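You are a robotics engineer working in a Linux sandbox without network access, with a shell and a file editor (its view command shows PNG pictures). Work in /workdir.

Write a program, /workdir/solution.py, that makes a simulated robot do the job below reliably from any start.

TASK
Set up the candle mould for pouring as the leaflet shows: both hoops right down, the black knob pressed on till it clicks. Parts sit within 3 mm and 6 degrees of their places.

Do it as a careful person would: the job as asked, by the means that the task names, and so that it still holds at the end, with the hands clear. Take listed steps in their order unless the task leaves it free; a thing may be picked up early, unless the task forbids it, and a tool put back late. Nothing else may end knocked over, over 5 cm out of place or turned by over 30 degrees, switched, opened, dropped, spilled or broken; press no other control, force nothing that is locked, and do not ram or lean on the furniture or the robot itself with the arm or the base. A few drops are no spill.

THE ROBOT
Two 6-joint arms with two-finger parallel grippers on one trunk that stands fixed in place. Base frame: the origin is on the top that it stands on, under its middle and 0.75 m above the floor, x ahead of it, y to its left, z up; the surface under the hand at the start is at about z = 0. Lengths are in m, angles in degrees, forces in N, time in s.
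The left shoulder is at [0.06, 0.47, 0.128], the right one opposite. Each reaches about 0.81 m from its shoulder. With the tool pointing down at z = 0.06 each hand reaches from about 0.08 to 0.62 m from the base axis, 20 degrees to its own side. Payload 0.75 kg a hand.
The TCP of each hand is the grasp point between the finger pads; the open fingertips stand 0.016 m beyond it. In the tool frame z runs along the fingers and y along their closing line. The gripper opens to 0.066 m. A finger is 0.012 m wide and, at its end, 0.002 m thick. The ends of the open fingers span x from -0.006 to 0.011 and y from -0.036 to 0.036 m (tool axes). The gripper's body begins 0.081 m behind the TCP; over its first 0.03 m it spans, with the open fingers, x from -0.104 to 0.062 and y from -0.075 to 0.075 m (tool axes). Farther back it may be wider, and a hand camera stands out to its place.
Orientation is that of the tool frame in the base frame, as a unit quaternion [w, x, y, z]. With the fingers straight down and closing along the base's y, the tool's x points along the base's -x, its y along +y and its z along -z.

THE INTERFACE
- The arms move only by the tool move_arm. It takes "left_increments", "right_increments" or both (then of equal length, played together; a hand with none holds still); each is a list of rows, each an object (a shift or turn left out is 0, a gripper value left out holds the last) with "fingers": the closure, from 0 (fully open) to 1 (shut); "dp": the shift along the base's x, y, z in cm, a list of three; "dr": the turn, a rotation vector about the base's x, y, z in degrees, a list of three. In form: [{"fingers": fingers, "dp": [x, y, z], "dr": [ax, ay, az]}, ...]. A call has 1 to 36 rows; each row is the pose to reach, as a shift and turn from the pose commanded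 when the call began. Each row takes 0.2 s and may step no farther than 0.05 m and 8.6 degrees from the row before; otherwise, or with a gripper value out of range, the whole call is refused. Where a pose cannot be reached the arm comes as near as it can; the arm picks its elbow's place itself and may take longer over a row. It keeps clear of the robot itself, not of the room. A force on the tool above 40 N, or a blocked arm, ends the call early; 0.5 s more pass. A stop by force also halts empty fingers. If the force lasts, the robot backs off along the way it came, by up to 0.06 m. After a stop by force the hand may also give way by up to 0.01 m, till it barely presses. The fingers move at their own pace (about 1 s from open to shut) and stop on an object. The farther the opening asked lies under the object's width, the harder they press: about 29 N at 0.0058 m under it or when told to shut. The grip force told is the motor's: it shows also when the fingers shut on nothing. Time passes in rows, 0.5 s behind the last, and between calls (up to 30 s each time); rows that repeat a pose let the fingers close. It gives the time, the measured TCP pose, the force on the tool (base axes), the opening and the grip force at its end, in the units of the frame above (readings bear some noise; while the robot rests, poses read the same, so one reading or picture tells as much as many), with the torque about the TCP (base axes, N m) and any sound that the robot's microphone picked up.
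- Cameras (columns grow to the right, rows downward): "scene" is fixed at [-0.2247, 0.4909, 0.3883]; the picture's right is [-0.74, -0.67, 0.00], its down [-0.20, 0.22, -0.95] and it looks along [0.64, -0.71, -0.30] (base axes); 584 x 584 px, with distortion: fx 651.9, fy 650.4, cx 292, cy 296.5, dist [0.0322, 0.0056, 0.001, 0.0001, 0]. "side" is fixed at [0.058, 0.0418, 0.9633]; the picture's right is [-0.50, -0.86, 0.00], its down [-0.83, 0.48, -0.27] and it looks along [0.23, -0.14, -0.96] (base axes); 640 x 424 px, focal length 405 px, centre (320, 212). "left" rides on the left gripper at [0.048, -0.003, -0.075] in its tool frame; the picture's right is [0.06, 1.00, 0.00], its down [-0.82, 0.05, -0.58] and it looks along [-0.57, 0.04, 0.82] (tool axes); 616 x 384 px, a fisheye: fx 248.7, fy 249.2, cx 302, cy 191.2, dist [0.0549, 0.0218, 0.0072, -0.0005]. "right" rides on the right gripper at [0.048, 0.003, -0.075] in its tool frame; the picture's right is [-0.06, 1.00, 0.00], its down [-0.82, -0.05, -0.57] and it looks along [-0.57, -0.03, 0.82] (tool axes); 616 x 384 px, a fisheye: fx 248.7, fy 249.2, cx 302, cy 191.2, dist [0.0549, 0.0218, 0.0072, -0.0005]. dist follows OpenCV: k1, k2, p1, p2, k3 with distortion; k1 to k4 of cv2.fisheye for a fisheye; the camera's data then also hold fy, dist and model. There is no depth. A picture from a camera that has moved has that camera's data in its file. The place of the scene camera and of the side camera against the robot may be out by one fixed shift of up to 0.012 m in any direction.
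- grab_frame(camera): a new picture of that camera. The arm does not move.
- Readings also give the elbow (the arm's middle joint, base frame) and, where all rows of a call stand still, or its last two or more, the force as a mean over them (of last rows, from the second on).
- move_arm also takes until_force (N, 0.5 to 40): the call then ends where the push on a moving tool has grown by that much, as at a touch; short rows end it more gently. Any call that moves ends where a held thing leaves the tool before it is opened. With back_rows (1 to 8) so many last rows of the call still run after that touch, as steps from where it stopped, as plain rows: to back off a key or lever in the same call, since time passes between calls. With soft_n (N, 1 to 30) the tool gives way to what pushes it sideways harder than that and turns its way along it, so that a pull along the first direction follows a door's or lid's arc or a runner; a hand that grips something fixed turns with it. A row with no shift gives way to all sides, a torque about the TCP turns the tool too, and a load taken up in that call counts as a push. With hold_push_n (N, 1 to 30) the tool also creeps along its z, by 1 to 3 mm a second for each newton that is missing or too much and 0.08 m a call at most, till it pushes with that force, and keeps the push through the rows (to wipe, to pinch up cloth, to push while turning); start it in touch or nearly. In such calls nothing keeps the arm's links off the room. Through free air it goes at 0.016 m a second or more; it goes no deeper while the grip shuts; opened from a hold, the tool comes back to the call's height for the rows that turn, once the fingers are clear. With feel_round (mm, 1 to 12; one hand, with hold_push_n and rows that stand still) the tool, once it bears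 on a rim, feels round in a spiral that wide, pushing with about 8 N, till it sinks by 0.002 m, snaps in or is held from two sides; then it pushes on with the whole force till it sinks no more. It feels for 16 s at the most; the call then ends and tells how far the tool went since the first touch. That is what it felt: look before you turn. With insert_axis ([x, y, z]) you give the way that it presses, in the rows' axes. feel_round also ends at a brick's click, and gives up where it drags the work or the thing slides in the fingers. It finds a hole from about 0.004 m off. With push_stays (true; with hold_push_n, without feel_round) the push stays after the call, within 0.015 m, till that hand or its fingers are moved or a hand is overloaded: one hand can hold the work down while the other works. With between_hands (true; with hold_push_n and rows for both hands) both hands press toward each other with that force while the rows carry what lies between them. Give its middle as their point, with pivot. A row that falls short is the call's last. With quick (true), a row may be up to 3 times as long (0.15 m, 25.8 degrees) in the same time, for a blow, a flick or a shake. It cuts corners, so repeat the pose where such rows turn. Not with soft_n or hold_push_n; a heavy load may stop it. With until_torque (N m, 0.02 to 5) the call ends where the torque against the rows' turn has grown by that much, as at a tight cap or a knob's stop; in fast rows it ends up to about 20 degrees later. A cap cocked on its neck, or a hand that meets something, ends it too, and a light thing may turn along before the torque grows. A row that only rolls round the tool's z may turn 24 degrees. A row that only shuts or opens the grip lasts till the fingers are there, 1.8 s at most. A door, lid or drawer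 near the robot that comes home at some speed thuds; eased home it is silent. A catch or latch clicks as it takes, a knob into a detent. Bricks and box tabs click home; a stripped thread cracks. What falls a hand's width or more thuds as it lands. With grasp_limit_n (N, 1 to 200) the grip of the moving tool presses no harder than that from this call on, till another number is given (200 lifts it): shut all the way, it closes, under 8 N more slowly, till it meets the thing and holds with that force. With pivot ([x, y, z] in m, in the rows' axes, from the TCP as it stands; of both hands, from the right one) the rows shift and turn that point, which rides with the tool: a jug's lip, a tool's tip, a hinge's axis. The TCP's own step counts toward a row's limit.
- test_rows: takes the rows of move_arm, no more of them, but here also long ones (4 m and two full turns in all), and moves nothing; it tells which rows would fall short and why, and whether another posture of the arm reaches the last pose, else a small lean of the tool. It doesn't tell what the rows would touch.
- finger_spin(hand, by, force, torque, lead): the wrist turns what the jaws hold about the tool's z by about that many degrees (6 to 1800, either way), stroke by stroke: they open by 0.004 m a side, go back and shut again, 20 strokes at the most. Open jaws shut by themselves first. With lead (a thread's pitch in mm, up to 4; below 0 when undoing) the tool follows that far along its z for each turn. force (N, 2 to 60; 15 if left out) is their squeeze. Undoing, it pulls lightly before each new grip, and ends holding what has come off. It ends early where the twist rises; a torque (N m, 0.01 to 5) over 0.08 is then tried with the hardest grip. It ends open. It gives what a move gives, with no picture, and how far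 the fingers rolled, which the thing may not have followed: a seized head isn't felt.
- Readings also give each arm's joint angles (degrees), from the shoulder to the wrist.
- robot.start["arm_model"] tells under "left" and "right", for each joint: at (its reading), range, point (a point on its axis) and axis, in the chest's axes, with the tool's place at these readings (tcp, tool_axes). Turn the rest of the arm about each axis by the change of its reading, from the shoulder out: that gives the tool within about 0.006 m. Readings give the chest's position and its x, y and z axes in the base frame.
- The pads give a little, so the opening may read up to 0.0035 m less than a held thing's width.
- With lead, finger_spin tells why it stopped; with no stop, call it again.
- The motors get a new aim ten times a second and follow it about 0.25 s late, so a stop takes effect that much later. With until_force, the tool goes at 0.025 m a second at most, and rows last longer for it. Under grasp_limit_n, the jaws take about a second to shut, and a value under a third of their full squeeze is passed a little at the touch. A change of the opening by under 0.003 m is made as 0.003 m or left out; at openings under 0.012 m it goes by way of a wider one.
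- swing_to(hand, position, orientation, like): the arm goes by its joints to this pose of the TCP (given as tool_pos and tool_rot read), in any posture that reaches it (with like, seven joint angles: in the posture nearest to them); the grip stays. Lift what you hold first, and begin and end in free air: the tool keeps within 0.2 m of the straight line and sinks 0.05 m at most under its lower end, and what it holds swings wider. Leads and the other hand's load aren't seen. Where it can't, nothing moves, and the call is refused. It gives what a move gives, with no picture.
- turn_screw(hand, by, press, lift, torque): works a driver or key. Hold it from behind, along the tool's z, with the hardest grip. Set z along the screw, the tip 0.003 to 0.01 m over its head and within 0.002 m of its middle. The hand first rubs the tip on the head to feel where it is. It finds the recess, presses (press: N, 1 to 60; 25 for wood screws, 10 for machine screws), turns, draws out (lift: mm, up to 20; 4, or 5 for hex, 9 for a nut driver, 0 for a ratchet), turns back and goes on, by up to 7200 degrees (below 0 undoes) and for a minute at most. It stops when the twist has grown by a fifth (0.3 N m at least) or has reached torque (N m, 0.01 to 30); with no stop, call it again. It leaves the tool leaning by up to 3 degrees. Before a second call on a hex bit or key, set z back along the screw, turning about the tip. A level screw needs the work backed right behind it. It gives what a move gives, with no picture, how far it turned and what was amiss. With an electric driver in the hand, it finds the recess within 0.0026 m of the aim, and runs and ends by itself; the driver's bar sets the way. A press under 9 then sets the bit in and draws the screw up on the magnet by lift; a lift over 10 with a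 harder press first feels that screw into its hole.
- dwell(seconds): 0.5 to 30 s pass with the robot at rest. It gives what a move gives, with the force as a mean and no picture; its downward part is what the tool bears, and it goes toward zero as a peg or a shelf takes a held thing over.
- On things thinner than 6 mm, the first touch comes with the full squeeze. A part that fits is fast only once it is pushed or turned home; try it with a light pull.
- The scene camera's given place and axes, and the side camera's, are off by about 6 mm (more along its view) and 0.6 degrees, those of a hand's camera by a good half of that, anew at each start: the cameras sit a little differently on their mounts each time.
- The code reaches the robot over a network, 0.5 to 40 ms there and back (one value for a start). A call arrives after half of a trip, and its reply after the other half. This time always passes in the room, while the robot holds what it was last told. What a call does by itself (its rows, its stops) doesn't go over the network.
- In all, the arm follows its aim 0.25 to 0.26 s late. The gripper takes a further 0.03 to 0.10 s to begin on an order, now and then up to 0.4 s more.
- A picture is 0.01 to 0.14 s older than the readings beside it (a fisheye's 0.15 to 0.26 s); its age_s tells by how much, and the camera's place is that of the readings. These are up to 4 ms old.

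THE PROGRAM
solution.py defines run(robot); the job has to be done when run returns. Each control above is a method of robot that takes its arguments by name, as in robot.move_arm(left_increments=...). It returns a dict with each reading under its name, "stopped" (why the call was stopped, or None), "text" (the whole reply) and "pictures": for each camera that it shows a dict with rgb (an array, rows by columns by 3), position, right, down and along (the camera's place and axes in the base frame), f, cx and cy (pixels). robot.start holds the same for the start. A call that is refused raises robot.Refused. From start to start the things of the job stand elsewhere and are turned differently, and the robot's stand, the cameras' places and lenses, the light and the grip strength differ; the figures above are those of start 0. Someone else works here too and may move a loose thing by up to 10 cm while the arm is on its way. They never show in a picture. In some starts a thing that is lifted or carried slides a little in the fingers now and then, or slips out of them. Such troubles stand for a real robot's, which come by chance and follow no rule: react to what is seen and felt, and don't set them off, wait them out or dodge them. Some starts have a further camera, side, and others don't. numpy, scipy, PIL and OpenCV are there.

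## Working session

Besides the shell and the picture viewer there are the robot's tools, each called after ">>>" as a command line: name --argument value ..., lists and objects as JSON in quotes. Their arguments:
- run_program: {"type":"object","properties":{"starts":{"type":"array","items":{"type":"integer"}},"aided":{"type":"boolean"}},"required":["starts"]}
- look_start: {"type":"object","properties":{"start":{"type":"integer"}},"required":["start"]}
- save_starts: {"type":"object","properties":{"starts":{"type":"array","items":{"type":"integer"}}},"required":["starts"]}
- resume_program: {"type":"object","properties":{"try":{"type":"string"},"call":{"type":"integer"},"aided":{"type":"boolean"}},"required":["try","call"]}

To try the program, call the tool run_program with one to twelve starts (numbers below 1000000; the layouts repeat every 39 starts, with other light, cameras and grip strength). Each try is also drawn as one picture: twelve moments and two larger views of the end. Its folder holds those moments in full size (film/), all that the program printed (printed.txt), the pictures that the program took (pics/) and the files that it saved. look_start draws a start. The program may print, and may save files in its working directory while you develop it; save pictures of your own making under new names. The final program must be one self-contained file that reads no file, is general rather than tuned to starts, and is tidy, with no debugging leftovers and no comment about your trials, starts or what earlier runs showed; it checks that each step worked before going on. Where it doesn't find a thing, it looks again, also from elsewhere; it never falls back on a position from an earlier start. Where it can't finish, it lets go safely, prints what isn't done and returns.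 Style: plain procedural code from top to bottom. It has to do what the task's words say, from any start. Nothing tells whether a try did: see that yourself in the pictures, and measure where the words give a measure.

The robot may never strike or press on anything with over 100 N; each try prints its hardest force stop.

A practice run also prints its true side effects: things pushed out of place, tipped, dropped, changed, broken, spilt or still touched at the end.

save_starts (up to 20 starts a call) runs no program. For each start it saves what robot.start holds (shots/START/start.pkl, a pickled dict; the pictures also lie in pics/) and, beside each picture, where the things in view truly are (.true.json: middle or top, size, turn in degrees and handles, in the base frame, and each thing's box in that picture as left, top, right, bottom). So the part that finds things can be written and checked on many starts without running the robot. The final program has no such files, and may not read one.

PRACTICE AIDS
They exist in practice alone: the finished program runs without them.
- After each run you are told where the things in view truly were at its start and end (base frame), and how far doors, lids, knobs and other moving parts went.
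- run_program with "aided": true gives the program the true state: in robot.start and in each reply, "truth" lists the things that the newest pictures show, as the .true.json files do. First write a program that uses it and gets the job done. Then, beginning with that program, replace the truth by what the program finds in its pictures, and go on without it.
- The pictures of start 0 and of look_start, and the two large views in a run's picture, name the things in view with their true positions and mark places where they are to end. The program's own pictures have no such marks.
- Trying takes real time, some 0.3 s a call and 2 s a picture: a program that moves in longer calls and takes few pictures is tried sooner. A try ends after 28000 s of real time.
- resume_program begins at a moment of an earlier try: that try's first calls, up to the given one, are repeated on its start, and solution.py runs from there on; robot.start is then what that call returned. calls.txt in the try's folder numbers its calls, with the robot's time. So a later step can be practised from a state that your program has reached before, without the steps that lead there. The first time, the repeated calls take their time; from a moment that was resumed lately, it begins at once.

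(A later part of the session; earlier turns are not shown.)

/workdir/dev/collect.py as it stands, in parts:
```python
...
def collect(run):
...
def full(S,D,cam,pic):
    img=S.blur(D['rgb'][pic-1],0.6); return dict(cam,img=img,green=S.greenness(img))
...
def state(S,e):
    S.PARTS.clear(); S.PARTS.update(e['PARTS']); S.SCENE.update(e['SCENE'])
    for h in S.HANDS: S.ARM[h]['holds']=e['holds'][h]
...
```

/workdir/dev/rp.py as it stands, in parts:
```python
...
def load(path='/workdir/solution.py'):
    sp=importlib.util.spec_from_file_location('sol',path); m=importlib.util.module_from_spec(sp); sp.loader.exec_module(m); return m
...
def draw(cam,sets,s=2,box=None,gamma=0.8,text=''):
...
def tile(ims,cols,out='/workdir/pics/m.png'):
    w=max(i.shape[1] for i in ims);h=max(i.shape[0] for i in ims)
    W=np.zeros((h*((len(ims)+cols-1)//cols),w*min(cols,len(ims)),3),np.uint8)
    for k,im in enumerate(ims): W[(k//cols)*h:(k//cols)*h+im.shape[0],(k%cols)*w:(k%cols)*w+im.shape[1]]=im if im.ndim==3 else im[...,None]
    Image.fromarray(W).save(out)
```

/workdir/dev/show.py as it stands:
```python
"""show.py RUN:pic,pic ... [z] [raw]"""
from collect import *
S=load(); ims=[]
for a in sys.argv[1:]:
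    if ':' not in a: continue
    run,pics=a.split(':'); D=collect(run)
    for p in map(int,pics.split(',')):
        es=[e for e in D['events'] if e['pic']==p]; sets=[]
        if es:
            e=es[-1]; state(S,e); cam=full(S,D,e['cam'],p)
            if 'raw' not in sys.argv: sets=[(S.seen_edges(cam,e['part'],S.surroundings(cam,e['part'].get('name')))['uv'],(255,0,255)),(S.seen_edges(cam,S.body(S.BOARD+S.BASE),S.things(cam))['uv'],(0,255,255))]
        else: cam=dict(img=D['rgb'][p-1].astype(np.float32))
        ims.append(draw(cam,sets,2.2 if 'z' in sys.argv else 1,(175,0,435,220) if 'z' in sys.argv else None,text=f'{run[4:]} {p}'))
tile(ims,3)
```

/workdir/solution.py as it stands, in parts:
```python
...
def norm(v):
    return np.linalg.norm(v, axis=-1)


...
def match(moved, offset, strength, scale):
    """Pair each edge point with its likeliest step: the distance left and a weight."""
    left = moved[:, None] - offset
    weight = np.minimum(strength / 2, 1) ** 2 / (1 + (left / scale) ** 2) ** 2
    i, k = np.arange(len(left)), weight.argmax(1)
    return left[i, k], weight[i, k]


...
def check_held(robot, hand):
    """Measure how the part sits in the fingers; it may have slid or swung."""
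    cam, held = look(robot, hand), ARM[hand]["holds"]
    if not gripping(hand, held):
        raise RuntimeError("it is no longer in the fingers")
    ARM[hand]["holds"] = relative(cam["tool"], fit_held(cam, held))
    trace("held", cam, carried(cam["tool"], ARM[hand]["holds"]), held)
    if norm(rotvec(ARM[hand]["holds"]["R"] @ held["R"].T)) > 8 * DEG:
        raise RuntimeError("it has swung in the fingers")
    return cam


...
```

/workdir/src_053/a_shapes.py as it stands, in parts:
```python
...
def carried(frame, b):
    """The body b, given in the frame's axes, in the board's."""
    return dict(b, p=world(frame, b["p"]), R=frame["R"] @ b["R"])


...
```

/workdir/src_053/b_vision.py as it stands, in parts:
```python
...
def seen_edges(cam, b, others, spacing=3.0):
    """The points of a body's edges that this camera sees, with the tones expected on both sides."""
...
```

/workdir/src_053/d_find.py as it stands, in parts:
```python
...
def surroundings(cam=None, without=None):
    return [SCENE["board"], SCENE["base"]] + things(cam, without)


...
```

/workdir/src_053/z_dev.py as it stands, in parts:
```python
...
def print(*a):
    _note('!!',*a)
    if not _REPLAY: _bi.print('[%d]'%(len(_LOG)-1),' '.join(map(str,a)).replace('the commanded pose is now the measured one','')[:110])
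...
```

>>> run_program --starts '[644,645,632]'

```text
start 644: the program ran to its end; ended at 498 s after 204 calls; force stops 0; side effects: mould shell is still touched; picture: runs/055_start644/film.png
truly, at the start (base frame, m): wick pin middle [0.489, -0.216, 0.087], turned -119.0 degrees; mould half middle [0.227, 0.075, 0.059], turned -90.0 degrees; mould half middle [0.304, -0.01, 0.059], turned 122.0 degrees; large hoop middle [0.274, -0.241, 0.017], turned -117.0 degrees; small hoop middle [0.254, -0.374, 0.017], turned -36.0 degrees; pouring collar middle [0.487, -0.34, 0.023], turned -72.0 degrees; centring bar middle [0.437, -0.413, 0.016], turned -13.0 degrees; wick knob middle [0.361, 0.167, 0.02], turned -130.0 degrees; tea towel middle [0.422, 0.5, 0.003], its own corners [[0.536, 0.667, 0.001], [0.531, 0.665, 0.003], [0.532, 0.658, 0.004], [0.532, 0.654, 0.006]], 26% lying open; mould base middle [0.365, -0.115, 0.022], turned -90.0 degrees; mould kit board middle [0.385, -0.115, 0.011], turned -90.0 degrees; mould leaflet middle [0.67, -0.115, 0.133], turned -90.0 degrees
truly, at the end (base frame, m): wick pin middle [0.366, -0.114, 0.093], turned -44.0 degrees; mould half middle [0.227, 0.075, 0.059], turned -90.0 degrees; mould half middle [0.364, -0.127, 0.099], turned -94.0 degrees; large hoop middle [0.274, -0.241, 0.017], turned -117.0 degrees; small hoop middle [0.254, -0.374, 0.017], turned -36.0 degrees; pouring collar middle [0.487, -0.34, 0.023], turned -72.0 degrees; centring bar middle [0.437, -0.413, 0.016], turned -13.0 degrees; wick knob middle [0.361, 0.167, 0.02], turned -130.0 degrees; mould base middle [0.366, -0.115, 0.022], turned -90.0 degrees; mould kit board middle [0.385, -0.115, 0.011], turned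 -90.0 degrees; tea towel middle [0.422, 0.5, 0.003], its own corners [[0.536, 0.667, 0.001], [0.531, 0.665, 0.003], [0.532, 0.658, 0.004], [0.532, 0.654, 0.006]], 26% lying open; mould leaflet middle [0.67, -0.115, 0.133], turned -90.0 degrees
[35] pin: it has swung in the fingers
[38] pin: it has swung in the fingers
[91] pin: it isn't on the mould
[109] pin: the right arm was stopped: stopped in row 10 (right hand): the held thing left the tool; 
[178] first half: it has swung in the fingers
[180] first half: the right hand finds no clear way
[181] first half: the right hand finds no clear way
[182] first half: the right hand finds no clear way
[183] first half: the right hand finds no clear way
[184] first half: the right hand finds no clear way
[185] first half: the right hand finds no clear way
[186] first half: the right hand finds no clear way
[187] first half: the right hand finds no clear way
[188] first half: the right hand finds no clear way
[189] first half: the right hand finds no clear way
[190] first half: the right hand finds no clear way
[191] first half: the right hand finds no clear way
[192] first half: the right hand finds no clear way
[193] first half: the right hand finds no clear way
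[194] first half: the right hand finds no clear way
[195] first half: the right hand finds no clear way
[196] first half: the right hand finds no clear way
[197] first half: the right hand finds no clear way
[198] first half: the right hand finds no clear way
[199] first half: the right hand finds no clear way
[200] first half: the right hand finds no clear way
[201] first half: the right hand finds no clear way
[201] clearing up: the right hand finds no clear way
[202] clearing up: the right hand finds no clear way
[203] clearing up: the right hand finds no clear way
[204] clearing up: the right hand finds no clear way
[204] Not done: first half, second half, large hoop, small hoop, collar, bar, knob

start 645: the program ran to its end; ended at 622 s after 264 calls; force stops 0; side effects: none; picture: runs/055_start645/film.png
truly, at the start (base frame, m): wick pin middle [0.487, 0.025, 0.087], turned -35.0 degrees; mould half middle [0.224, -0.123, 0.059], turned -169.0 degrees; mould half middle [0.33, 0.165, 0.059], turned -107.0 degrees; large hoop middle [0.229, -0.237, 0.017], turned 154.0 degrees; small hoop middle [0.26, -0.363, 0.017], turned 131.0 degrees; pouring collar middle [0.468, -0.178, 0.023], turned 101.0 degrees; centring bar middle [0.466, -0.374, 0.016], turned -145.0 degrees; wick knob middle [0.453, 0.186, 0.02], turned -25.0 degrees; mould base middle [0.365, -0.115, 0.022], turned -90.0 degrees; mould kit board middle [0.385, -0.115, 0.011], turned -90.0 degrees; mould leaflet middle [0.67, -0.115, 0.133], turned -90.0 degrees
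truly, at the end (base frame, m): wick pin middle [0.365, -0.115, 0.093], turned -33.0 degrees; mould half middle [0.364, -0.126, 0.075], turned -91.0 degrees; mould half middle [0.365, -0.104, 0.075], turned 89.0 degrees; large hoop middle [0.365, -0.115, 0.043], turned 140.0 degrees; small hoop middle [0.364, -0.115, 0.095], turned 146.0 degrees; pouring collar middle [0.365, -0.114, 0.127], turned 146.0 degrees; centring bar middle [0.365, -0.115, 0.148], turned -90.0 degrees; wick knob middle [0.365, -0.115, 0.168], turned -70.0 degrees; tea towel middle [0.421, 0.5, 0.003], its own corners [[0.536, 0.667, 0.001], [0.531, 0.665, 0.003], [0.532, 0.659, 0.004], [0.532, 0.654, 0.006]], 26% lying open
[78] second half: the left arm was stopped: stopped in row 6 (left hand): the held thing left the tool; 
[264] The mould is set up.

start 632: the program ran to its end; ended at 600 s after 253 calls; force stops 0; side effects: none; picture: runs/055_start632/film.png
truly, at the start (base frame, m): wick pin middle [0.498, 0.078, 0.087], turned 35.0 degrees; mould half middle [0.268, -0.091, 0.059], turned -31.0 degrees; mould half middle [0.343, 0.145, 0.059], turned -169.0 degrees; large hoop middle [0.239, -0.226, 0.017], turned -177.0 degrees; small hoop middle [0.223, -0.322, 0.017], turned -83.0 degrees; pouring collar middle [0.508, -0.055, 0.023], turned -27.0 degrees; centring bar middle [0.507, -0.375, 0.016], turned -115.0 degrees; wick knob middle [0.416, 0.209, 0.02], turned 41.0 degrees; mould base middle [0.365, -0.115, 0.022], turned -90.0 degrees; mould kit board middle [0.385, -0.115, 0.011], turned -90.0 degrees; mould leaflet middle [0.67, -0.115, 0.133], turned -90.0 degrees; ball finial middle [0.46, -0.16, 0.672], turned -90.0 degrees
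truly, at the end (base frame, m): wick pin middle [0.365, -0.115, 0.093], turned 139.0 degrees; mould half middle [0.365, -0.126, 0.075], turned -90.0 degrees; mould half middle [0.365, -0.103, 0.075], turned 90.0 degrees; large hoop middle [0.365, -0.115, 0.043], turned -176.0 degrees; small hoop middle [0.365, -0.115, 0.095], turned -79.0 degrees; pouring collar middle [0.365, -0.114, 0.127], turned -27.0 degrees; centring bar middle [0.365, -0.114, 0.148], turned 90.0 degrees; wick knob middle [0.365, -0.115, 0.168], turned -4.0 degrees; tea towel middle [0.421, 0.5, 0.003], its own corners [[0.536, 0.667, 0.001], [0.531, 0.665, 0.003], [0.532, 0.659, 0.004], [0.532, 0.654, 0.006]], 26% lying open
[253] The mould is set up.
```

```bash
cd /workdir; grep -v "settle" runs/055_start644/notes.txt | cut -c1-210 | head -150; cat dev/collect.py
```

```text
== pin (call 25, pic 11)
  take pin 0.03 right tilt 0 open 34 pinch (0.0 0.0 92.0) (124.1 -101.5 9.0)
  fit pic12 pin 0.52/125 (125.1 -100.5 8.8) moved (1.0 1.0 -0.2) (0.1 -0.1 0.0)
  fit pic13 pin 0.58/249 (124.3 -101.4 8.8) moved (-0.8 -0.9 -0.1) (-0.3 0.2 -0.0)
  shut 4.8
== pin (call 33, pic 13)
  held pic14 pin 0.38/90 at (20.2 17.7 54.4) change (-21.2 -1.8 8.3) (0.5 -11.1 0.1)
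!! pin: it has swung in the fingers
== pin (call 35, pic 14)
  held pic15 pin 0.64/98 at (12.6 12.6 47.0) change (-16.6 2.3 -0.4) (-0.6 -13.9 0.2)
!! pin: it has swung in the fingers
== pin (call 38, pic 15)
  held pic16 pin 0.57/144 at (-6.5 5.0 46.0) change (0.9 -2.9 1.2) (1.2 0.4 -0.3)
  foot dip (-9.3 13.2 34.7) [-0.1, 4.0, 17.5]
  held pic17 pin 0.74/191 at (-0.8 2.4 38.3) change (3.2 -0.1 -1.3) (-0.0 1.0 -0.8)
  foot dip (-3.3 7.3 30.8) [-5.4, -0.8, 15.4]
  register pic18 0.55/454 (0.6 -3.8 1.8)
  held pic18 pin 0.71/185 at (2.1 -10.8 18.0) change (6.4 -1.3 11.4) (0.2 2.9 0.2)
  foot dip (2.8 -3.7 19.4) [-1.4, 0.5, 3.9]
  foot 12.5 (1.8 -0.8 18.8) [-8.5, -6.8, 8.7]
  held pic19 pin 0.67/186 at (0.2 -0.4 17.2) change (-0.6 0.8 1.2) (-0.4 -0.1 0.4)
  foot dip (1.3 -3.1 17.3) [-1.6, -0.9, 0.9]
  foot 12.5 (1.1 1.6 16.8) [-8.7, -5.9, 5.0]
== pin (call 87, pic 19)
  judge pic21 pin 0.08/41 (0.8 0.2 21.9) moved (-0.2 0.4 6.9) (7.1 6.1 -0.4)
!! pin: it isn't on the mould
== pin (call 91, pic 21)
== pin (call 99, pic 24)
  take pin 10.15 right tilt 80 open 34 pinch (0.0 0.0 64.0) (57.8 -5.4 28.0)
  fit pic25 pin 0.45/72 (56.5 -4.8 28.1) moved (-1.3 0.6 0.1) (-0.0 -0.2 -0.0)
  fit pic26 pin 0.64/260 (57.6 -6.1 28.6) moved (1.1 -1.3 0.5) (0.2 1.0 0.0)
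  shut 4.8
== pin (call 108, pic 26)
  call 109 ['stopped in row 10 (right hand): the held thing left the tool; the commanded pose is now the measured one']
!! pin: the right arm was stopped: stopped in row 10 (right hand): the held thing left the tool; the commanded pose is now the measured one
== pin (call 109, pic 26)
  register pic28 0.63/541 (-3.8 0.0 2.3)
== pin (call 116, pic 28)
  take pin 17.12 right tilt 80 open 22 pinch (0.0 0.0 35.0) (70.5 67.7 21.7)
  fit pic29 pin 0.46/125 (69.9 66.8 22.0) moved (-0.6 -0.9 0.3) (0.3 0.6 0.3)
  fit pic30 pin 0.54/206 (68.9 65.8 27.7) moved (-1.0 -1.0 5.7) (1.3 2.6 0.7)
  shut 4.8
== pin (call 126, pic 30)
  held pic31 pin 0.40/140 at (-46.5 -160.9 49.1) change (0.1 -0.1 0.0) (0.0 0.8 -0.1)
  foot put (-49.5 -157.5 26.4) [-2.2, -0.8, -0.2]
== pin (call 133, pic 31)
  take pin 4.20 right tilt 60 open 34 pinch (0.0 0.0 50.0) (-49.5 -157.5 28.1)
  fit pic32 pin 0.41/112 (-49.3 -158.3 28.3) moved (0.2 -0.7 0.2) (-0.1 0.2 0.2)
  fit pic33 pin 0.48/208 (-49.4 -157.9 28.9) moved (-0.1 0.4 0.6) (-0.2 0.4 -0.2)
  shut 5.1
== pin (call 142, pic 33)
  held pic34 pin 0.59/230 at (1.4 1.9 38.8) change (-1.2 -0.1 0.2) (-0.1 -0.9 0.1)
  foot dip (0.6 -0.3 19.4) [-4.9, -1.4, -3.0]
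  foot 12.5 (1.6 -0.1 15.6) [-6.9, -4.5, 0.8]
== pin (call 151, pic 34)
  judge pic36 pin 0.45/212 (0.2 0.4 14.8) moved (-0.1 0.6 -0.2) (-0.1 0.5 0.0)
== first half (call 156, pic 36)
  take first half 0.46 right tilt 0 open 56 pinch (8.0 0.0 90.0) (-55.5 95.1 9.1)
  fit pic37 first half 0.45/110 (-54.9 95.4 8.3) moved (0.6 0.3 -0.8) (0.1 0.1 4.4)
  fit pic38 first half 0.44/149 (-55.7 94.5 9.2) moved (-0.8 -0.9 0.9) (-0.1 0.1 -4.4)
  shut 40.5
== first half (call 164, pic 38)
  held pic39 first half 0.30/95 at (-1.0 -43.8 54.3) change (-10.6 -1.1 -8.1) (0.0 -6.9 -0.3)
  held pic40 first half 0.31/97 at (-2.8 -8.4 42.6) change (-0.2 0.9 1.4) (-0.2 0.1 -3.8)
  foot 30 (-0.8 -0.6 30.0) [2.6, 2.2, 0.1]
  foot 22.5 (2.8 1.0 28.6) [0.5, -0.1, 3.7]
  held pic41 first half 0.40/144 at (-1.0 8.8 41.3) change (-9.5 2.0 -0.3) (-1.7 -7.9 3.3)
!! first half: it has swung in the fingers
== first half (call 178, pic 41)
!! first half: the right hand finds no clear way
== first half (call 180, pic 41)
!! first half: the right hand finds no clear way
== first half (call 181, pic 41)
!! first half: the right hand finds no clear way
== first half (call 182, pic 41)
!! first half: the right hand finds no clear way
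== first half (call 183, pic 41)
!! first half: the right hand finds no clear way
== first half (call 184, pic 41)
!! first half: the right hand finds no clear way
== first half (call 185, pic 41)
!! first half: the right hand finds no clear way
== first half (call 186, pic 41)
!! first half: the right hand finds no clear way
== first half (call 187, pic 41)
!! first half: the right hand finds no clear way
== first half (call 188, pic 41)
!! first half: the right hand finds no clear way
== first half (call 189, pic 41)
!! first half: the right hand finds no clear way
== first half (call 190, pic 41)
!! first half: the right hand finds no clear way
== first half (call 191, pic 41)
!! first half: the right hand finds no clear way
== first half (call 192, pic 41)
!! first half: the right hand finds no clear way
== first half (call 193, pic 41)
!! first half: the right hand finds no clear way
== first half (call 194, pic 41)
!! first half: the right hand finds no clear way
== first half (call 195, pic 41)
!! first half: the right hand finds no clear way
== first half (call 196, pic 41)
!! first half: the right hand finds no clear way
== first half (call 197, pic 41)
!! first half: the right hand finds no clear way
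== first half (call 198, pic 41)
!! first half: the right hand finds no clear way
== first half (call 199, pic 41)
!! first half: the right hand finds no clear way
== first half (call 200, pic 41)
!! first half: the right hand finds no clear way
!! clearing up: the right hand finds no clear way
!! clearing up: the right hand finds no clear way
!! clearing up: the right hand finds no clear way
!! clearing up: the right hand finds no clear way
!! Not done: first half, second half, large hoop, small hoop, collar, bar, knob
cpu 90 s, calls 204, pictures 41
"""Replay runs with their own solution.py and store every picture with the state at that time."""
from rp import *
import copy,io,contextlib
def collect(run):
    out=f'/workdir/runs/{run}/cams.pkl'
    if os.path.exists(out): return pickle.load(open(out,'rb'))
    S=load(f'/workdir/runs/{run}/solution.py'); D=dict(events=[],survey=None)
    def slim(cam): return {k:v for k,v in cam.items() if k not in('img','green','looks','grain','free')}
    def hook(tag,*a):
        if tag in('fit','held','judge'): D['events'].append(dict(tag=tag,pic=S._npic(),cam=slim(a[0]),part=a[1],was=a[2],PARTS=dict(S.PARTS),SCENE=dict(S.SCENE),holds={h:S.ARM[h]['holds'] for h in S.HANDS}))
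    D['looks']={}; lk=S.look
    def l(robot,hand):
        c=lk(robot,hand); D['looks'][S._npic()]=dict(cam=slim(c),PARTS=dict(S.PARTS),SCENE=dict(S.SCENE),holds={h:S.ARM[h]['holds'] for h in S.HANDS}); return c
    S.look=l
    gb=S.get_bearings
    def g(robot):
        c=gb(robot); D['survey']=[slim(x) for x in c]; return c
    S.get_bearings=g; S._HOOK.append(hook); F=Fake(run)
    with contextlib.redirect_stdout(io.StringIO()):
        try: S.run(F)
        except End: pass
    D['rgb']=[list(r['pictures'].values())[0]['rgb'] for n,k,r in F.L if n=='grab_frame']
    pickle.dump(D,open(out,'wb')); return D
def full(S,D,cam,pic):
    img=S.blur(D['rgb'][pic-1],0.6); return dict(cam,img=img,green=S.greenness(img))
def survey(S,D): return [full(S,D,c,i+1) for i,c in enumerate(D['survey'])]
def state(S,e):
    S.PARTS.clear(); S.PARTS.update(e['PARTS']); S.SCENE.update(e['SCENE'])
    for h in S.HANDS: S.ARM[h]['holds']=e['holds'][h]
if __name__=='__main__':
    from multiprocessing import Pool
    def f(r): collect(r); return r
    with Pool(2) as p: print(p.map(f,sys.argv[1:]))
```

```bash
cd /workdir/dev; python3 show.py 055_start644:13,14,15,16,17,18,19,20,21,38,39,41 2>&1 | tail -3; python3 - <<'PY'
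import pickle,numpy as np
L=pickle.load(open('/workdir/runs/055_start644/log.pkl','rb'))
for i in list(range(29,48))+list(range(160,180)):
    n,k,r=L[i]
    if n=='grab_frame': print(i,'pic'); continue
    rows=k.get('right_increments') or k.get('left_increments') or []
    print(i,n,len(rows),np.round(r['right_tool_pos'],4),r['right_opening'],r['right_gripper_force'],r['right_contact_force'],r['right_wrist_torque'],np.round(r['right_joint angles']))
PY
```

```text
29 pic
30 move_arm 4 [ 0.4939 -0.2135  0.1109] 0.0339 0.1 [-2.2, -1.2, -1.2] [0.04, -0.07, -0.05] [31. 31.  0. 67. -0. 81.  3.]
31 move_arm 5 [ 0.4934 -0.2137  0.1096] 0.0339 0.1 [2.5, 1.0, -0.6] [0.03, -0.03, 0.04] [31. 31.  0. 68. -0. 81.  3.]
32 move_arm 7 [ 0.4927 -0.2142  0.11  ] 0.0048 27.3 [-4.2, -2.5, -0.2] [0.06, -0.03, 0.01] [31. 31.  0. 68. -0. 81.  3.]
33 move_arm 6 [ 0.4928 -0.2144  0.1278] 0.0048 27.2 [-0.5, -1.1, -3.0] [0.09, -0.03, 0.03] [31. 31.  0. 64. -0. 85.  3.]
34 move_arm 12 [ 0.368  -0.1112  0.1636] 0.0051 26.8 [-3.9, -5.2, 13.5] [0.0, -0.05, -0.04] [49. 21.  0. 73.  0. 83.  7.]
35 pic
36 dwell 0 [ 0.3681 -0.1113  0.1633] 0.0051 27.3 [-3.0, -4.2, 12.9] [0.0, -0.04, -0.04] [49. 21.  0. 73. -0. 83.  7.]
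37 move_arm 9 [ 0.3685 -0.1125  0.1609] 0.0051 26.7 [-1.8, -3.7, 2.7] [0.0, -0.08, 0.07] [ 49.  31.   0.  58.   1. 101.   6.]
38 pic
39 dwell 0 [ 0.3685 -0.1124  0.1609] 0.0051 26.5 [-1.7, -3.9, 3.9] [-0.04, -0.06, 0.06] [ 49.  31.   0.  58.   1. 101.   6.]
40 move_arm 20 [ 0.375  -0.1128  0.1608] 0.0051 26.7 [5.8, 8.3, 8.4] [0.14, 0.23, 0.01] [ 40.  34.   0.  56.  22. 103.  59.]
41 pic
42 move_arm 10 [ 0.3734 -0.1118  0.1606] 0.0051 26.9 [-1.4, 0.6, 15.9] [-0.21, 0.26, 0.14] [ 40.  32.   0.  60.  22. 100.  58.]
43 move_arm 11 [ 0.3726 -0.1119  0.1601] 0.0051 26.8 [-2.5, 0.0, 16.5] [-0.18, 0.32, 0.09] [ 40.  32.   0.  60.  22. 100.  58.]
44 move_arm 11 [ 0.3733 -0.1112  0.1601] 0.0051 27.1 [-10.3, -5.5, 12.9] [0.1, 0.2, 0.0] [ 40.  32.   0.  60.  22. 100.  58.]
45 move_arm 10 [ 0.3737 -0.1107  0.1601] 0.0051 26.9 [-9.2, -6.2, 13.1] [0.06, 0.19, -0.02] [ 40.  32.   0.  59.  22. 100.  58.]
46 move_arm 10 [ 0.3733 -0.1112  0.1596] 0.0051 27.2 [-7.2, -4.2, 14.7] [0.03, 0.2, 0.0] [ 40.  32.   0.  60.  22. 100.  58.]
47 move_arm 10 [ 0.3738 -0.1112  0.1597] 0.0051 27.3 [-5.1, -0.5, 16.2] [0.0, 0.27, -0.01] [ 40.  32.   0.  60.  22. 100.  58.]
160 move_arm 11 [ 0.3095 -0.0148  0.1075] 0.0561 0.1 [0.5, -0.6, -0.9] [0.09, -0.01, 0.06] [ 61.  35.   0.  62.   0.  83. 117.]
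161 pic
162 move_arm 5 [ 0.3073 -0.0159  0.1084] 0.0561 0.0 [-3.3, -4.5, -2.2] [0.08, 0.0, 0.0] [ 61.  34.   0.  62.   0.  84. 121.]
163 move_arm 7 [ 0.3084 -0.0166  0.1107] 0.0405 26.6 [-3.8, -5.3, -2.0] [0.08, -0.01, -0.01] [ 61.  34.   0.  62.   0.  84. 121.]
164 move_arm 6 [ 0.3095 -0.0163  0.1318] 0.0405 26.8 [0.6, 1.0, 0.4] [-0.03, 0.03, 0.04] [ 61.  34.   0.  58.   0.  88. 121.]
165 move_arm 36 [ 0.3271 -0.1455  0.1566] 0.0405 26.3 [-0.4, 1.2, 2.6] [-0.07, 0.0, -0.06] [50. 12.  0. 88.  1. 79. -4.]
166 move_arm 14 [ 0.3635 -0.1712  0.1471] 0.0405 26.6 [1.5, 1.5, -0.1] [0.02, -0.08, -0.04] [ 44.  14.   0.  88.   1.  78. -44.]
167 pic
168 move_arm 13 [ 0.3629 -0.124   0.1377] 0.0405 26.6 [2.5, 3.0, -1.5] [-0.02, 0.05, -0.06] [ 50.  25.   0.  73.  -4.  87. -36.]
169 pic
170 move_arm 7 [ 0.3654 -0.1161  0.1338] 0.0402 26.6 [0.9, -0.2, -1.0] [0.03, -0.06, -0.06] [ 51.  26.   0.  72.  -4.  87. -32.]
171 move_arm 4 [ 0.3642 -0.1156  0.1317] 0.0402 27.4 [2.7, 3.7, -0.6] [0.13, -0.03, -0.04] [ 51.  26.   0.  72.  -4.  86. -32.]
172 move_arm 4 [ 0.3638 -0.1172  0.1321] 0.0402 26.3 [-0.9, -0.9, -1.5] [-0.1, -0.02, -0.07] [ 51.  26.   0.  72.  -4.  87. -32.]
173 move_arm 4 [ 0.3639 -0.1164  0.1322] 0.0402 27.2 [-1.4, -0.3, -2.0] [0.07, -0.1, -0.02] [ 51.  26.   0.  72.  -4.  86. -32.]
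174 move_arm 4 [ 0.3637 -0.1157  0.1325] 0.0402 26.7 [-0.6, -0.4, -1.6] [0.05, -0.1, -0.07] [ 51.  26.   0.  72.  -4.  86. -32.]
175 move_arm 6 [ 0.3633 -0.1164  0.1252] 0.0402 27.0 [2.6, 2.2, 0.1] [-0.15, -0.06, -0.09] [ 51.  26.   0.  73.  -4.  85. -32.]
176 move_arm 6 [ 0.3655 -0.1157  0.1237] 0.0402 27.1 [0.5, -0.1, 3.7] [0.1, -0.08, 0.14] [ 51.  26.   0.  74.  -4.  84. -32.]
177 move_arm 7 [ 0.3644 -0.1169  0.1372] 0.0402 26.8 [2.0, 1.6, -0.7] [0.01, 0.02, -0.02] [ 51.  25.   0.  72.  -4.  87. -32.]
178 pic
179 dwell 0 [ 0.3644 -0.117   0.1373] 0.0402 26.3 [0.3, -0.7, -1.0] [0.06, -0.05, -0.05] [ 51.  25.   0.  72.  -4.  87. -32.]
```

View /workdir/pics/m.png

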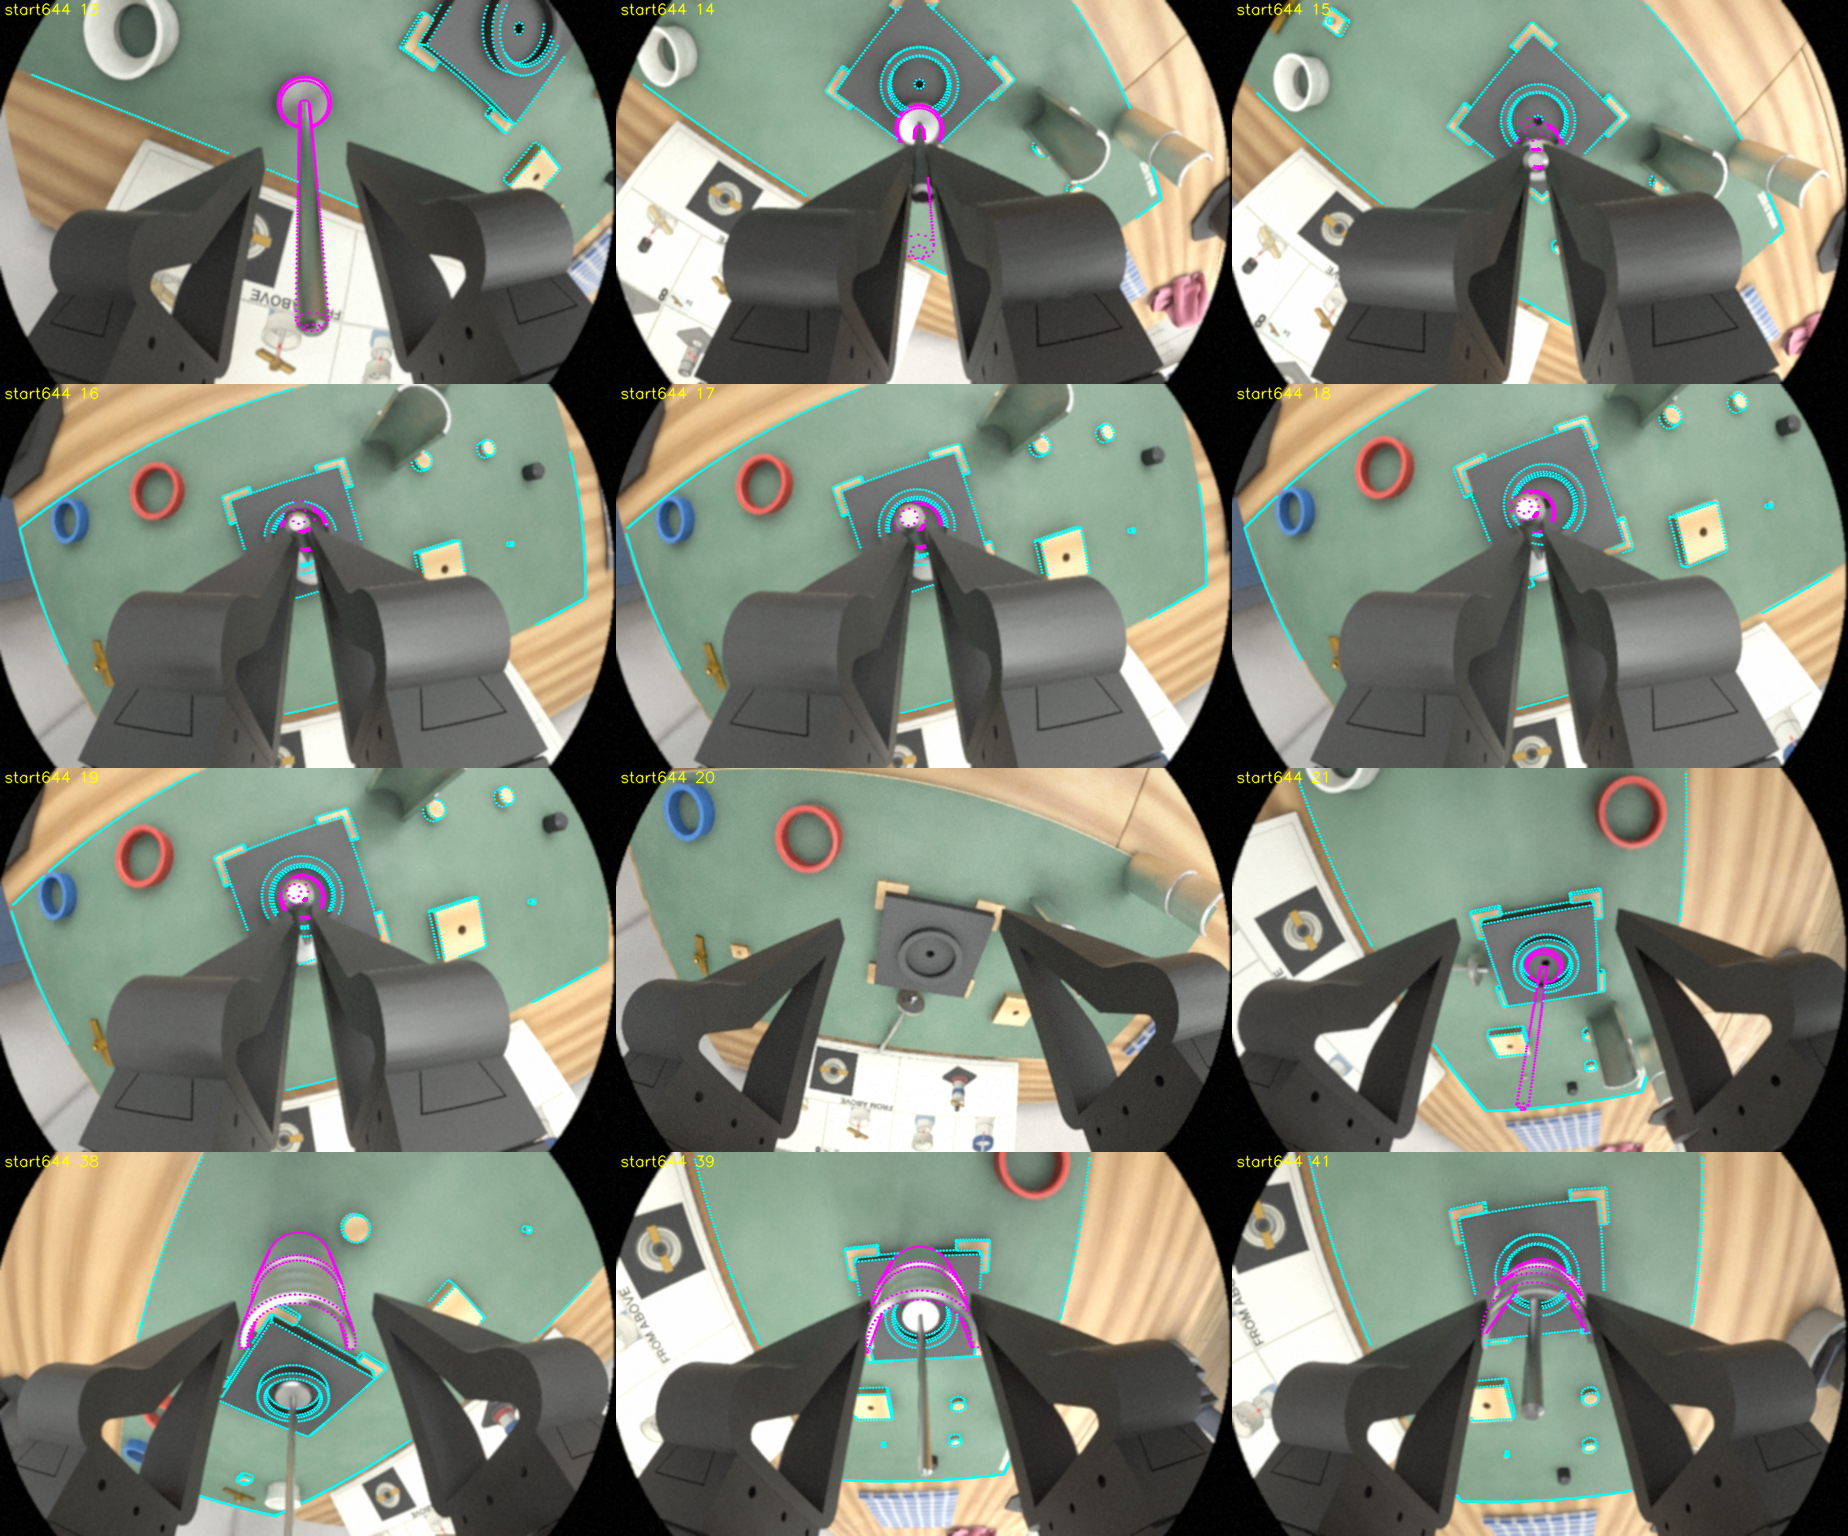

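```bash
cd /workdir; python3 - <<'PY'
import glob,re,collections,numpy as np
rows=[]
n=collections.Counter(); slips=collections.Counter(); takes=collections.Counter()
for f in sorted(glob.glob('runs/*/notes.txt')):
    run=f.split('/')[1]
    if int(run[:3])<16: continue
    src=open(f.replace('notes.txt','solution.py')).read() if glob.glob(f.replace('notes.txt','solution.py')) else ''
    if 'def prelude' in src or 'hook_' in src: continue
    cur=None
    for l in open(f):
        m=re.match(r'  take (.*?) [\d.]+ (left|right) tilt (\d+)',l)
        if m: cur=(m.group(1),m.group(3)); takes[m.group(1)]+=1
        m=re.match(r'  held pic(\d+) (.*?) ([\d.]+)/(\d+) at \((.*?)\) change \((.*?)\) \((.*?)\)',l)
        if m:
            d=np.array(m.group(6).split(),float); r=np.array(m.group(7).split(),float)
            n[m.group(2)]+=1
            if np.linalg.norm(d)>4.5 or np.linalg.norm(r)>7 or float(m.group(3))<0.24: rows.append((m.group(2),run,m.group(1),m.group(3),m.group(4),cur and cur[1],d,r))
        if l.startswith('!!') and ('left the tool' in l or 'no longer' in l): slips[l.split(':')[0]]+=1
print(takes); print(n); print(slips)
for r in sorted(rows,key=lambda r:r[:2]): 
    if r[0] in('pin','first half','second half','collar','knob','large hoop','small hoop'): print(*r)
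PY
```

```text
Counter({'first half': 304, 'second half': 294, 'knob': 227, 'pin': 166, 'bar': 134, 'small hoop': 128, 'collar': 121, 'large hoop': 119})
Counter({'second half': 346, 'first half': 342, 'pin': 223, 'large hoop': 222, 'small hoop': 220, 'collar': 219, 'knob': 203, 'bar': 118})
Counter({'!! first half': 14, '!! second half': 8, '!! bar': 6, '!! pin': 1})
collar 018_start38 48 0.70 349 0 [-4.2  0.1 -3.4] [ 0.1 -6.6  0. ]
collar 019_start38 50 0.70 362 0 [-3.   0.2 -3.7] [-0.1 -3.1 -0.1]
collar 034_start218 51 0.25 109 40 [-0.7 -1.9 -4.9] [ 1.   1.1 -1.9]
first half 016_start48 18 0.36 116 0 [-13.9  -0.1  -9.5] [  0.  -11.1  -1.4]
first half 037_start244 26 0.50 152 0 [ 3.9  2.  -2.2] [-1.4  2.1  0.5]
first half 055_start644 39 0.30 95 0 [-10.6  -1.1  -8.1] [ 0.  -6.9 -0.3]
first half 055_start644 41 0.40 144 0 [-9.5  2.  -0.3] [-1.7 -7.9  3.3]
large hoop 018_start37 34 0.75 362 0 [-1.  -0.1  5.8] [0.2 0.2 0. ]
pin 016_start46 17 0.40 140 0 [ 1.1 -0.8 -4.5] [ 0.1 -1.  -0.4]
pin 026_start156 14 0.40 141 10 [ 5.5 -0.6 12.3] [0.1 0.1 0.2]
pin 026_start156 18 0.42 143 10 [ 2.8 -0.4  4.5] [ 0.2  1.1 -0.1]
pin 026_start157 14 0.24 77 20 [-23.9   2.2  16.1] [ -0.8 -19.6   0.2]
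pin 026_start157 15 0.43 90 20 [-33.2  -0.9   5.8] [  0.3 -15.8  -0.1]
pin 026_start160 14 0.45 54 0 [-53.6  -2.5 -13.5] [  0.5 -29.4   1.3]
pin 026_start160 15 0.57 122 0 [-5.7 -0.3 -2.3] [-0.4 -2.7 -0.1]
pin 026_start161 14 0.13 53 20 [-0.2 -1.   0.1] [ 0.3  0.9 -0.2]
pin 026_start161 15 0.35 115 20 [-36.1  -1.   17.1] [  0.2 -27.3   0. ]
pin 026_start161 17 0.44 145 20 [9.2 0.5 2. ] [ 0.1  7.5 -0. ]
pin 026_start161 18 0.46 165 20 [ 9.5 -0.2 -2.1] [ 0.2  8.8 -0.2]
pin 026_start161 20 0.41 148 20 [ 7.6 -0.2 -0.1] [ 0.1  5.  -0.1]
pin 026_start161 21 0.41 154 20 [ 8.3  0.1 -0.9] [-0.1  1.5  0.1]
pin 026_start161 22 0.44 168 20 [ 5.6 -0.1 -1.8] [ 0.   3.2 -0. ]
pin 026_start163 14 0.60 214 40 [12.3 -0.5 10.1] [ 0.2  1.7 -0.3]
pin 029_start166 16 0.45 192 30 [ 1.6  0.4 -5.3] [-0.2  4.3  0.3]
pin 029_start166 17 0.47 206 30 [ 5.  -0.3  0.2] [ 0.2  1.3 -0.3]
pin 030_start192 14 0.51 171 0 [-0.6 -0.1 11.8] [-0.3 -4.1  0.1]
pin 033_start208 17 0.52 221 30 [ 5.5 -0.  -4.3] [ 0.   5.6 -0. ]
pin 033_start208 18 0.53 223 30 [ 5.3  0.2 -4.4] [-0.1  4.8  0.1]
pin 055_start644 14 0.38 90 0 [-21.2  -1.8   8.3] [  0.5 -11.1   0.1]
pin 055_start644 15 0.64 98 0 [-16.6   2.3  -0.4] [ -0.6 -13.9   0.2]
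pin 055_start644 18 0.71 185 0 [ 6.4 -1.3 11.4] [0.2 2.9 0.2]
second half 026_start161 39 0.64 245 0 [ 4.5 -0.1 -0.1] [ 0.1  1.  -0.3]
second half 038_start225 36 0.75 277 0 [ 0.7  0.  -4.6] [ 0.   0.2 -2.1]
small hoop 019_start40 36 0.37 162 0 [-2.9 -0.1  1.5] [  0.2 -13.    0. ]
small hoop 020_start40 40 0.43 187 0 [-3.6  0.2  0.7] [ -0.9 -21.9  -0.4]
small hoop 022_start90 41 0.40 181 0 [0.3 0.2 6.6] [-0.6 -2.1 -0. ]
small hoop 030_start197 56 0.41 186 0 [-0.8  0.   8.3] [ 0.5 -0.2 -0. ]
small hoop 055_start645 44 0.41 182 0 [ 0.3 -0.1  5.2] [ 0.2 -0.3 -0. ]
```

```bash
cd /workdir; python3 - <<'PY'
from PIL import Image, ImageDraw
import glob
d='/workdir/runs/054_start644/pics/'
sel=['069_right','073_left','076_left','087_left','090_left','130_left','132_left','137_left','147_left','170_right','174_left','177_left']
W=Image.new('RGB',(616*3,384*4))
for i,f in enumerate(sel):
    im=Image.open(d+f+'.png').convert('RGB'); ImageDraw.Draw(im).text((5,5),f,fill=(255,255,0)); W.paste(im,((i%3)*616,(i//3)*384))
W.save('/tmp/m644.png')
PY
```

```text
(no output)
```

View /tmp/m644.png

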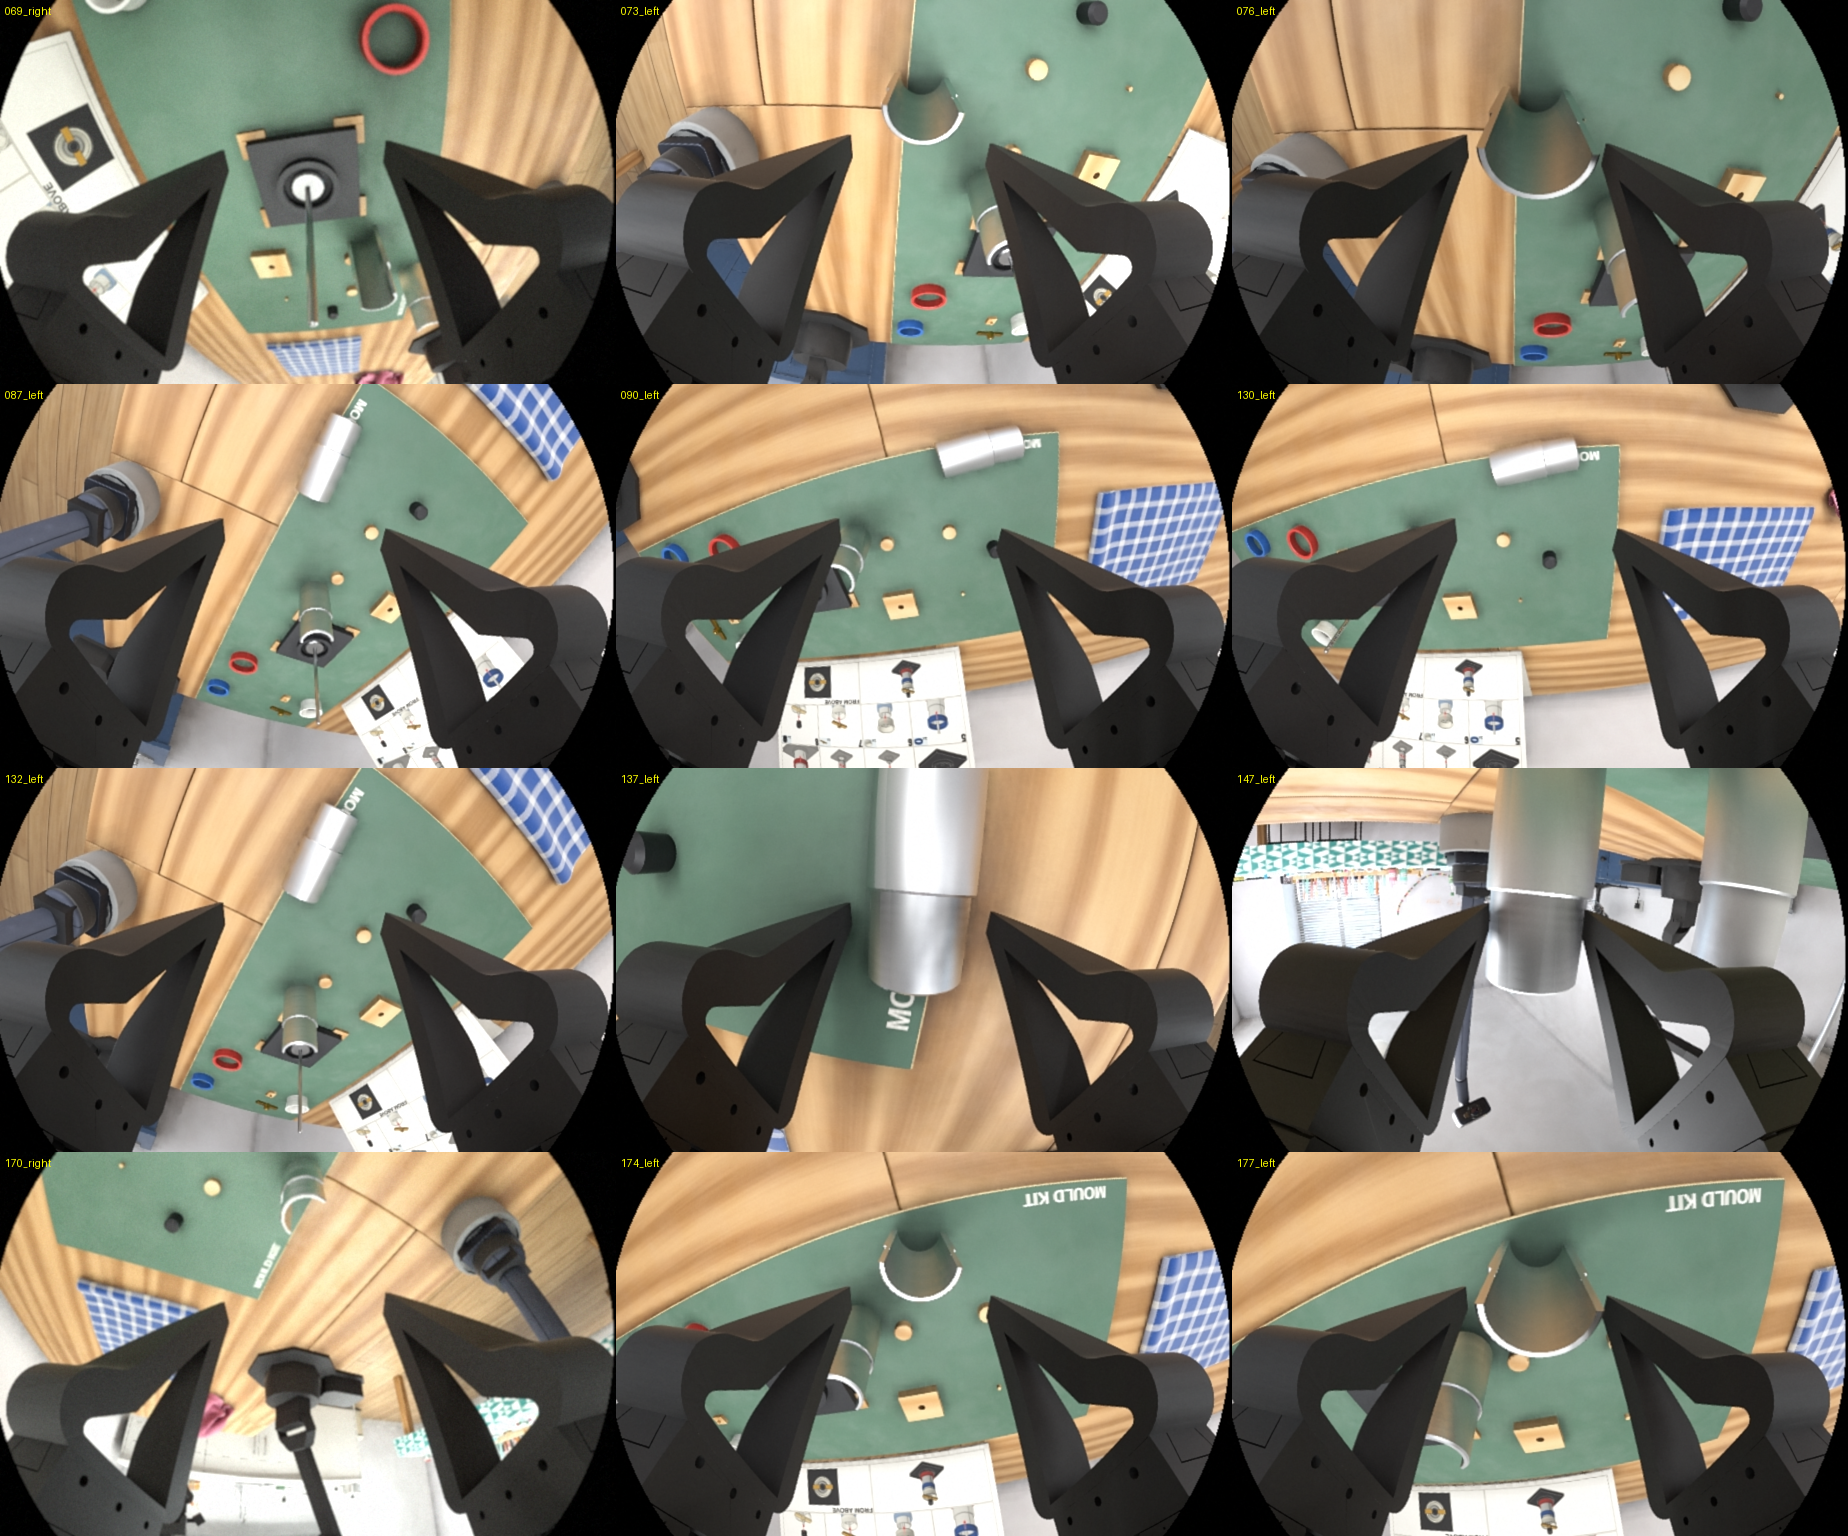

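```bash
cd /workdir/dev; python3 collect.py 016_start48 >/dev/null 2>&1; python3 - <<'PY'
from collect import *
S=load(); ims=[]
D=collect('055_start644')
for raw in (1,0):
  for p in (39,40,41):
    e=[e for e in D['events'] if e['pic']==p][-1]; state(S,e); cam=full(S,D,e['cam'],p)
    was=S.carried(cam['tool'],e['was'])
    sets=[] if raw else [(S.seen_edges(cam,e['part'],S.surroundings(cam,e['part'].get('name')))['uv'],(255,0,255))]
    if not raw and p==39: sets.append((S.seen_edges(cam,was,S.surroundings(cam,e['part'].get('name')))['uv'],(255,255,0)))
    ims.append(draw(cam,sets,3.6,(220,70,390,230),text=str(p)))
tile(ims,3)
PY
```

```text
(no output)
```

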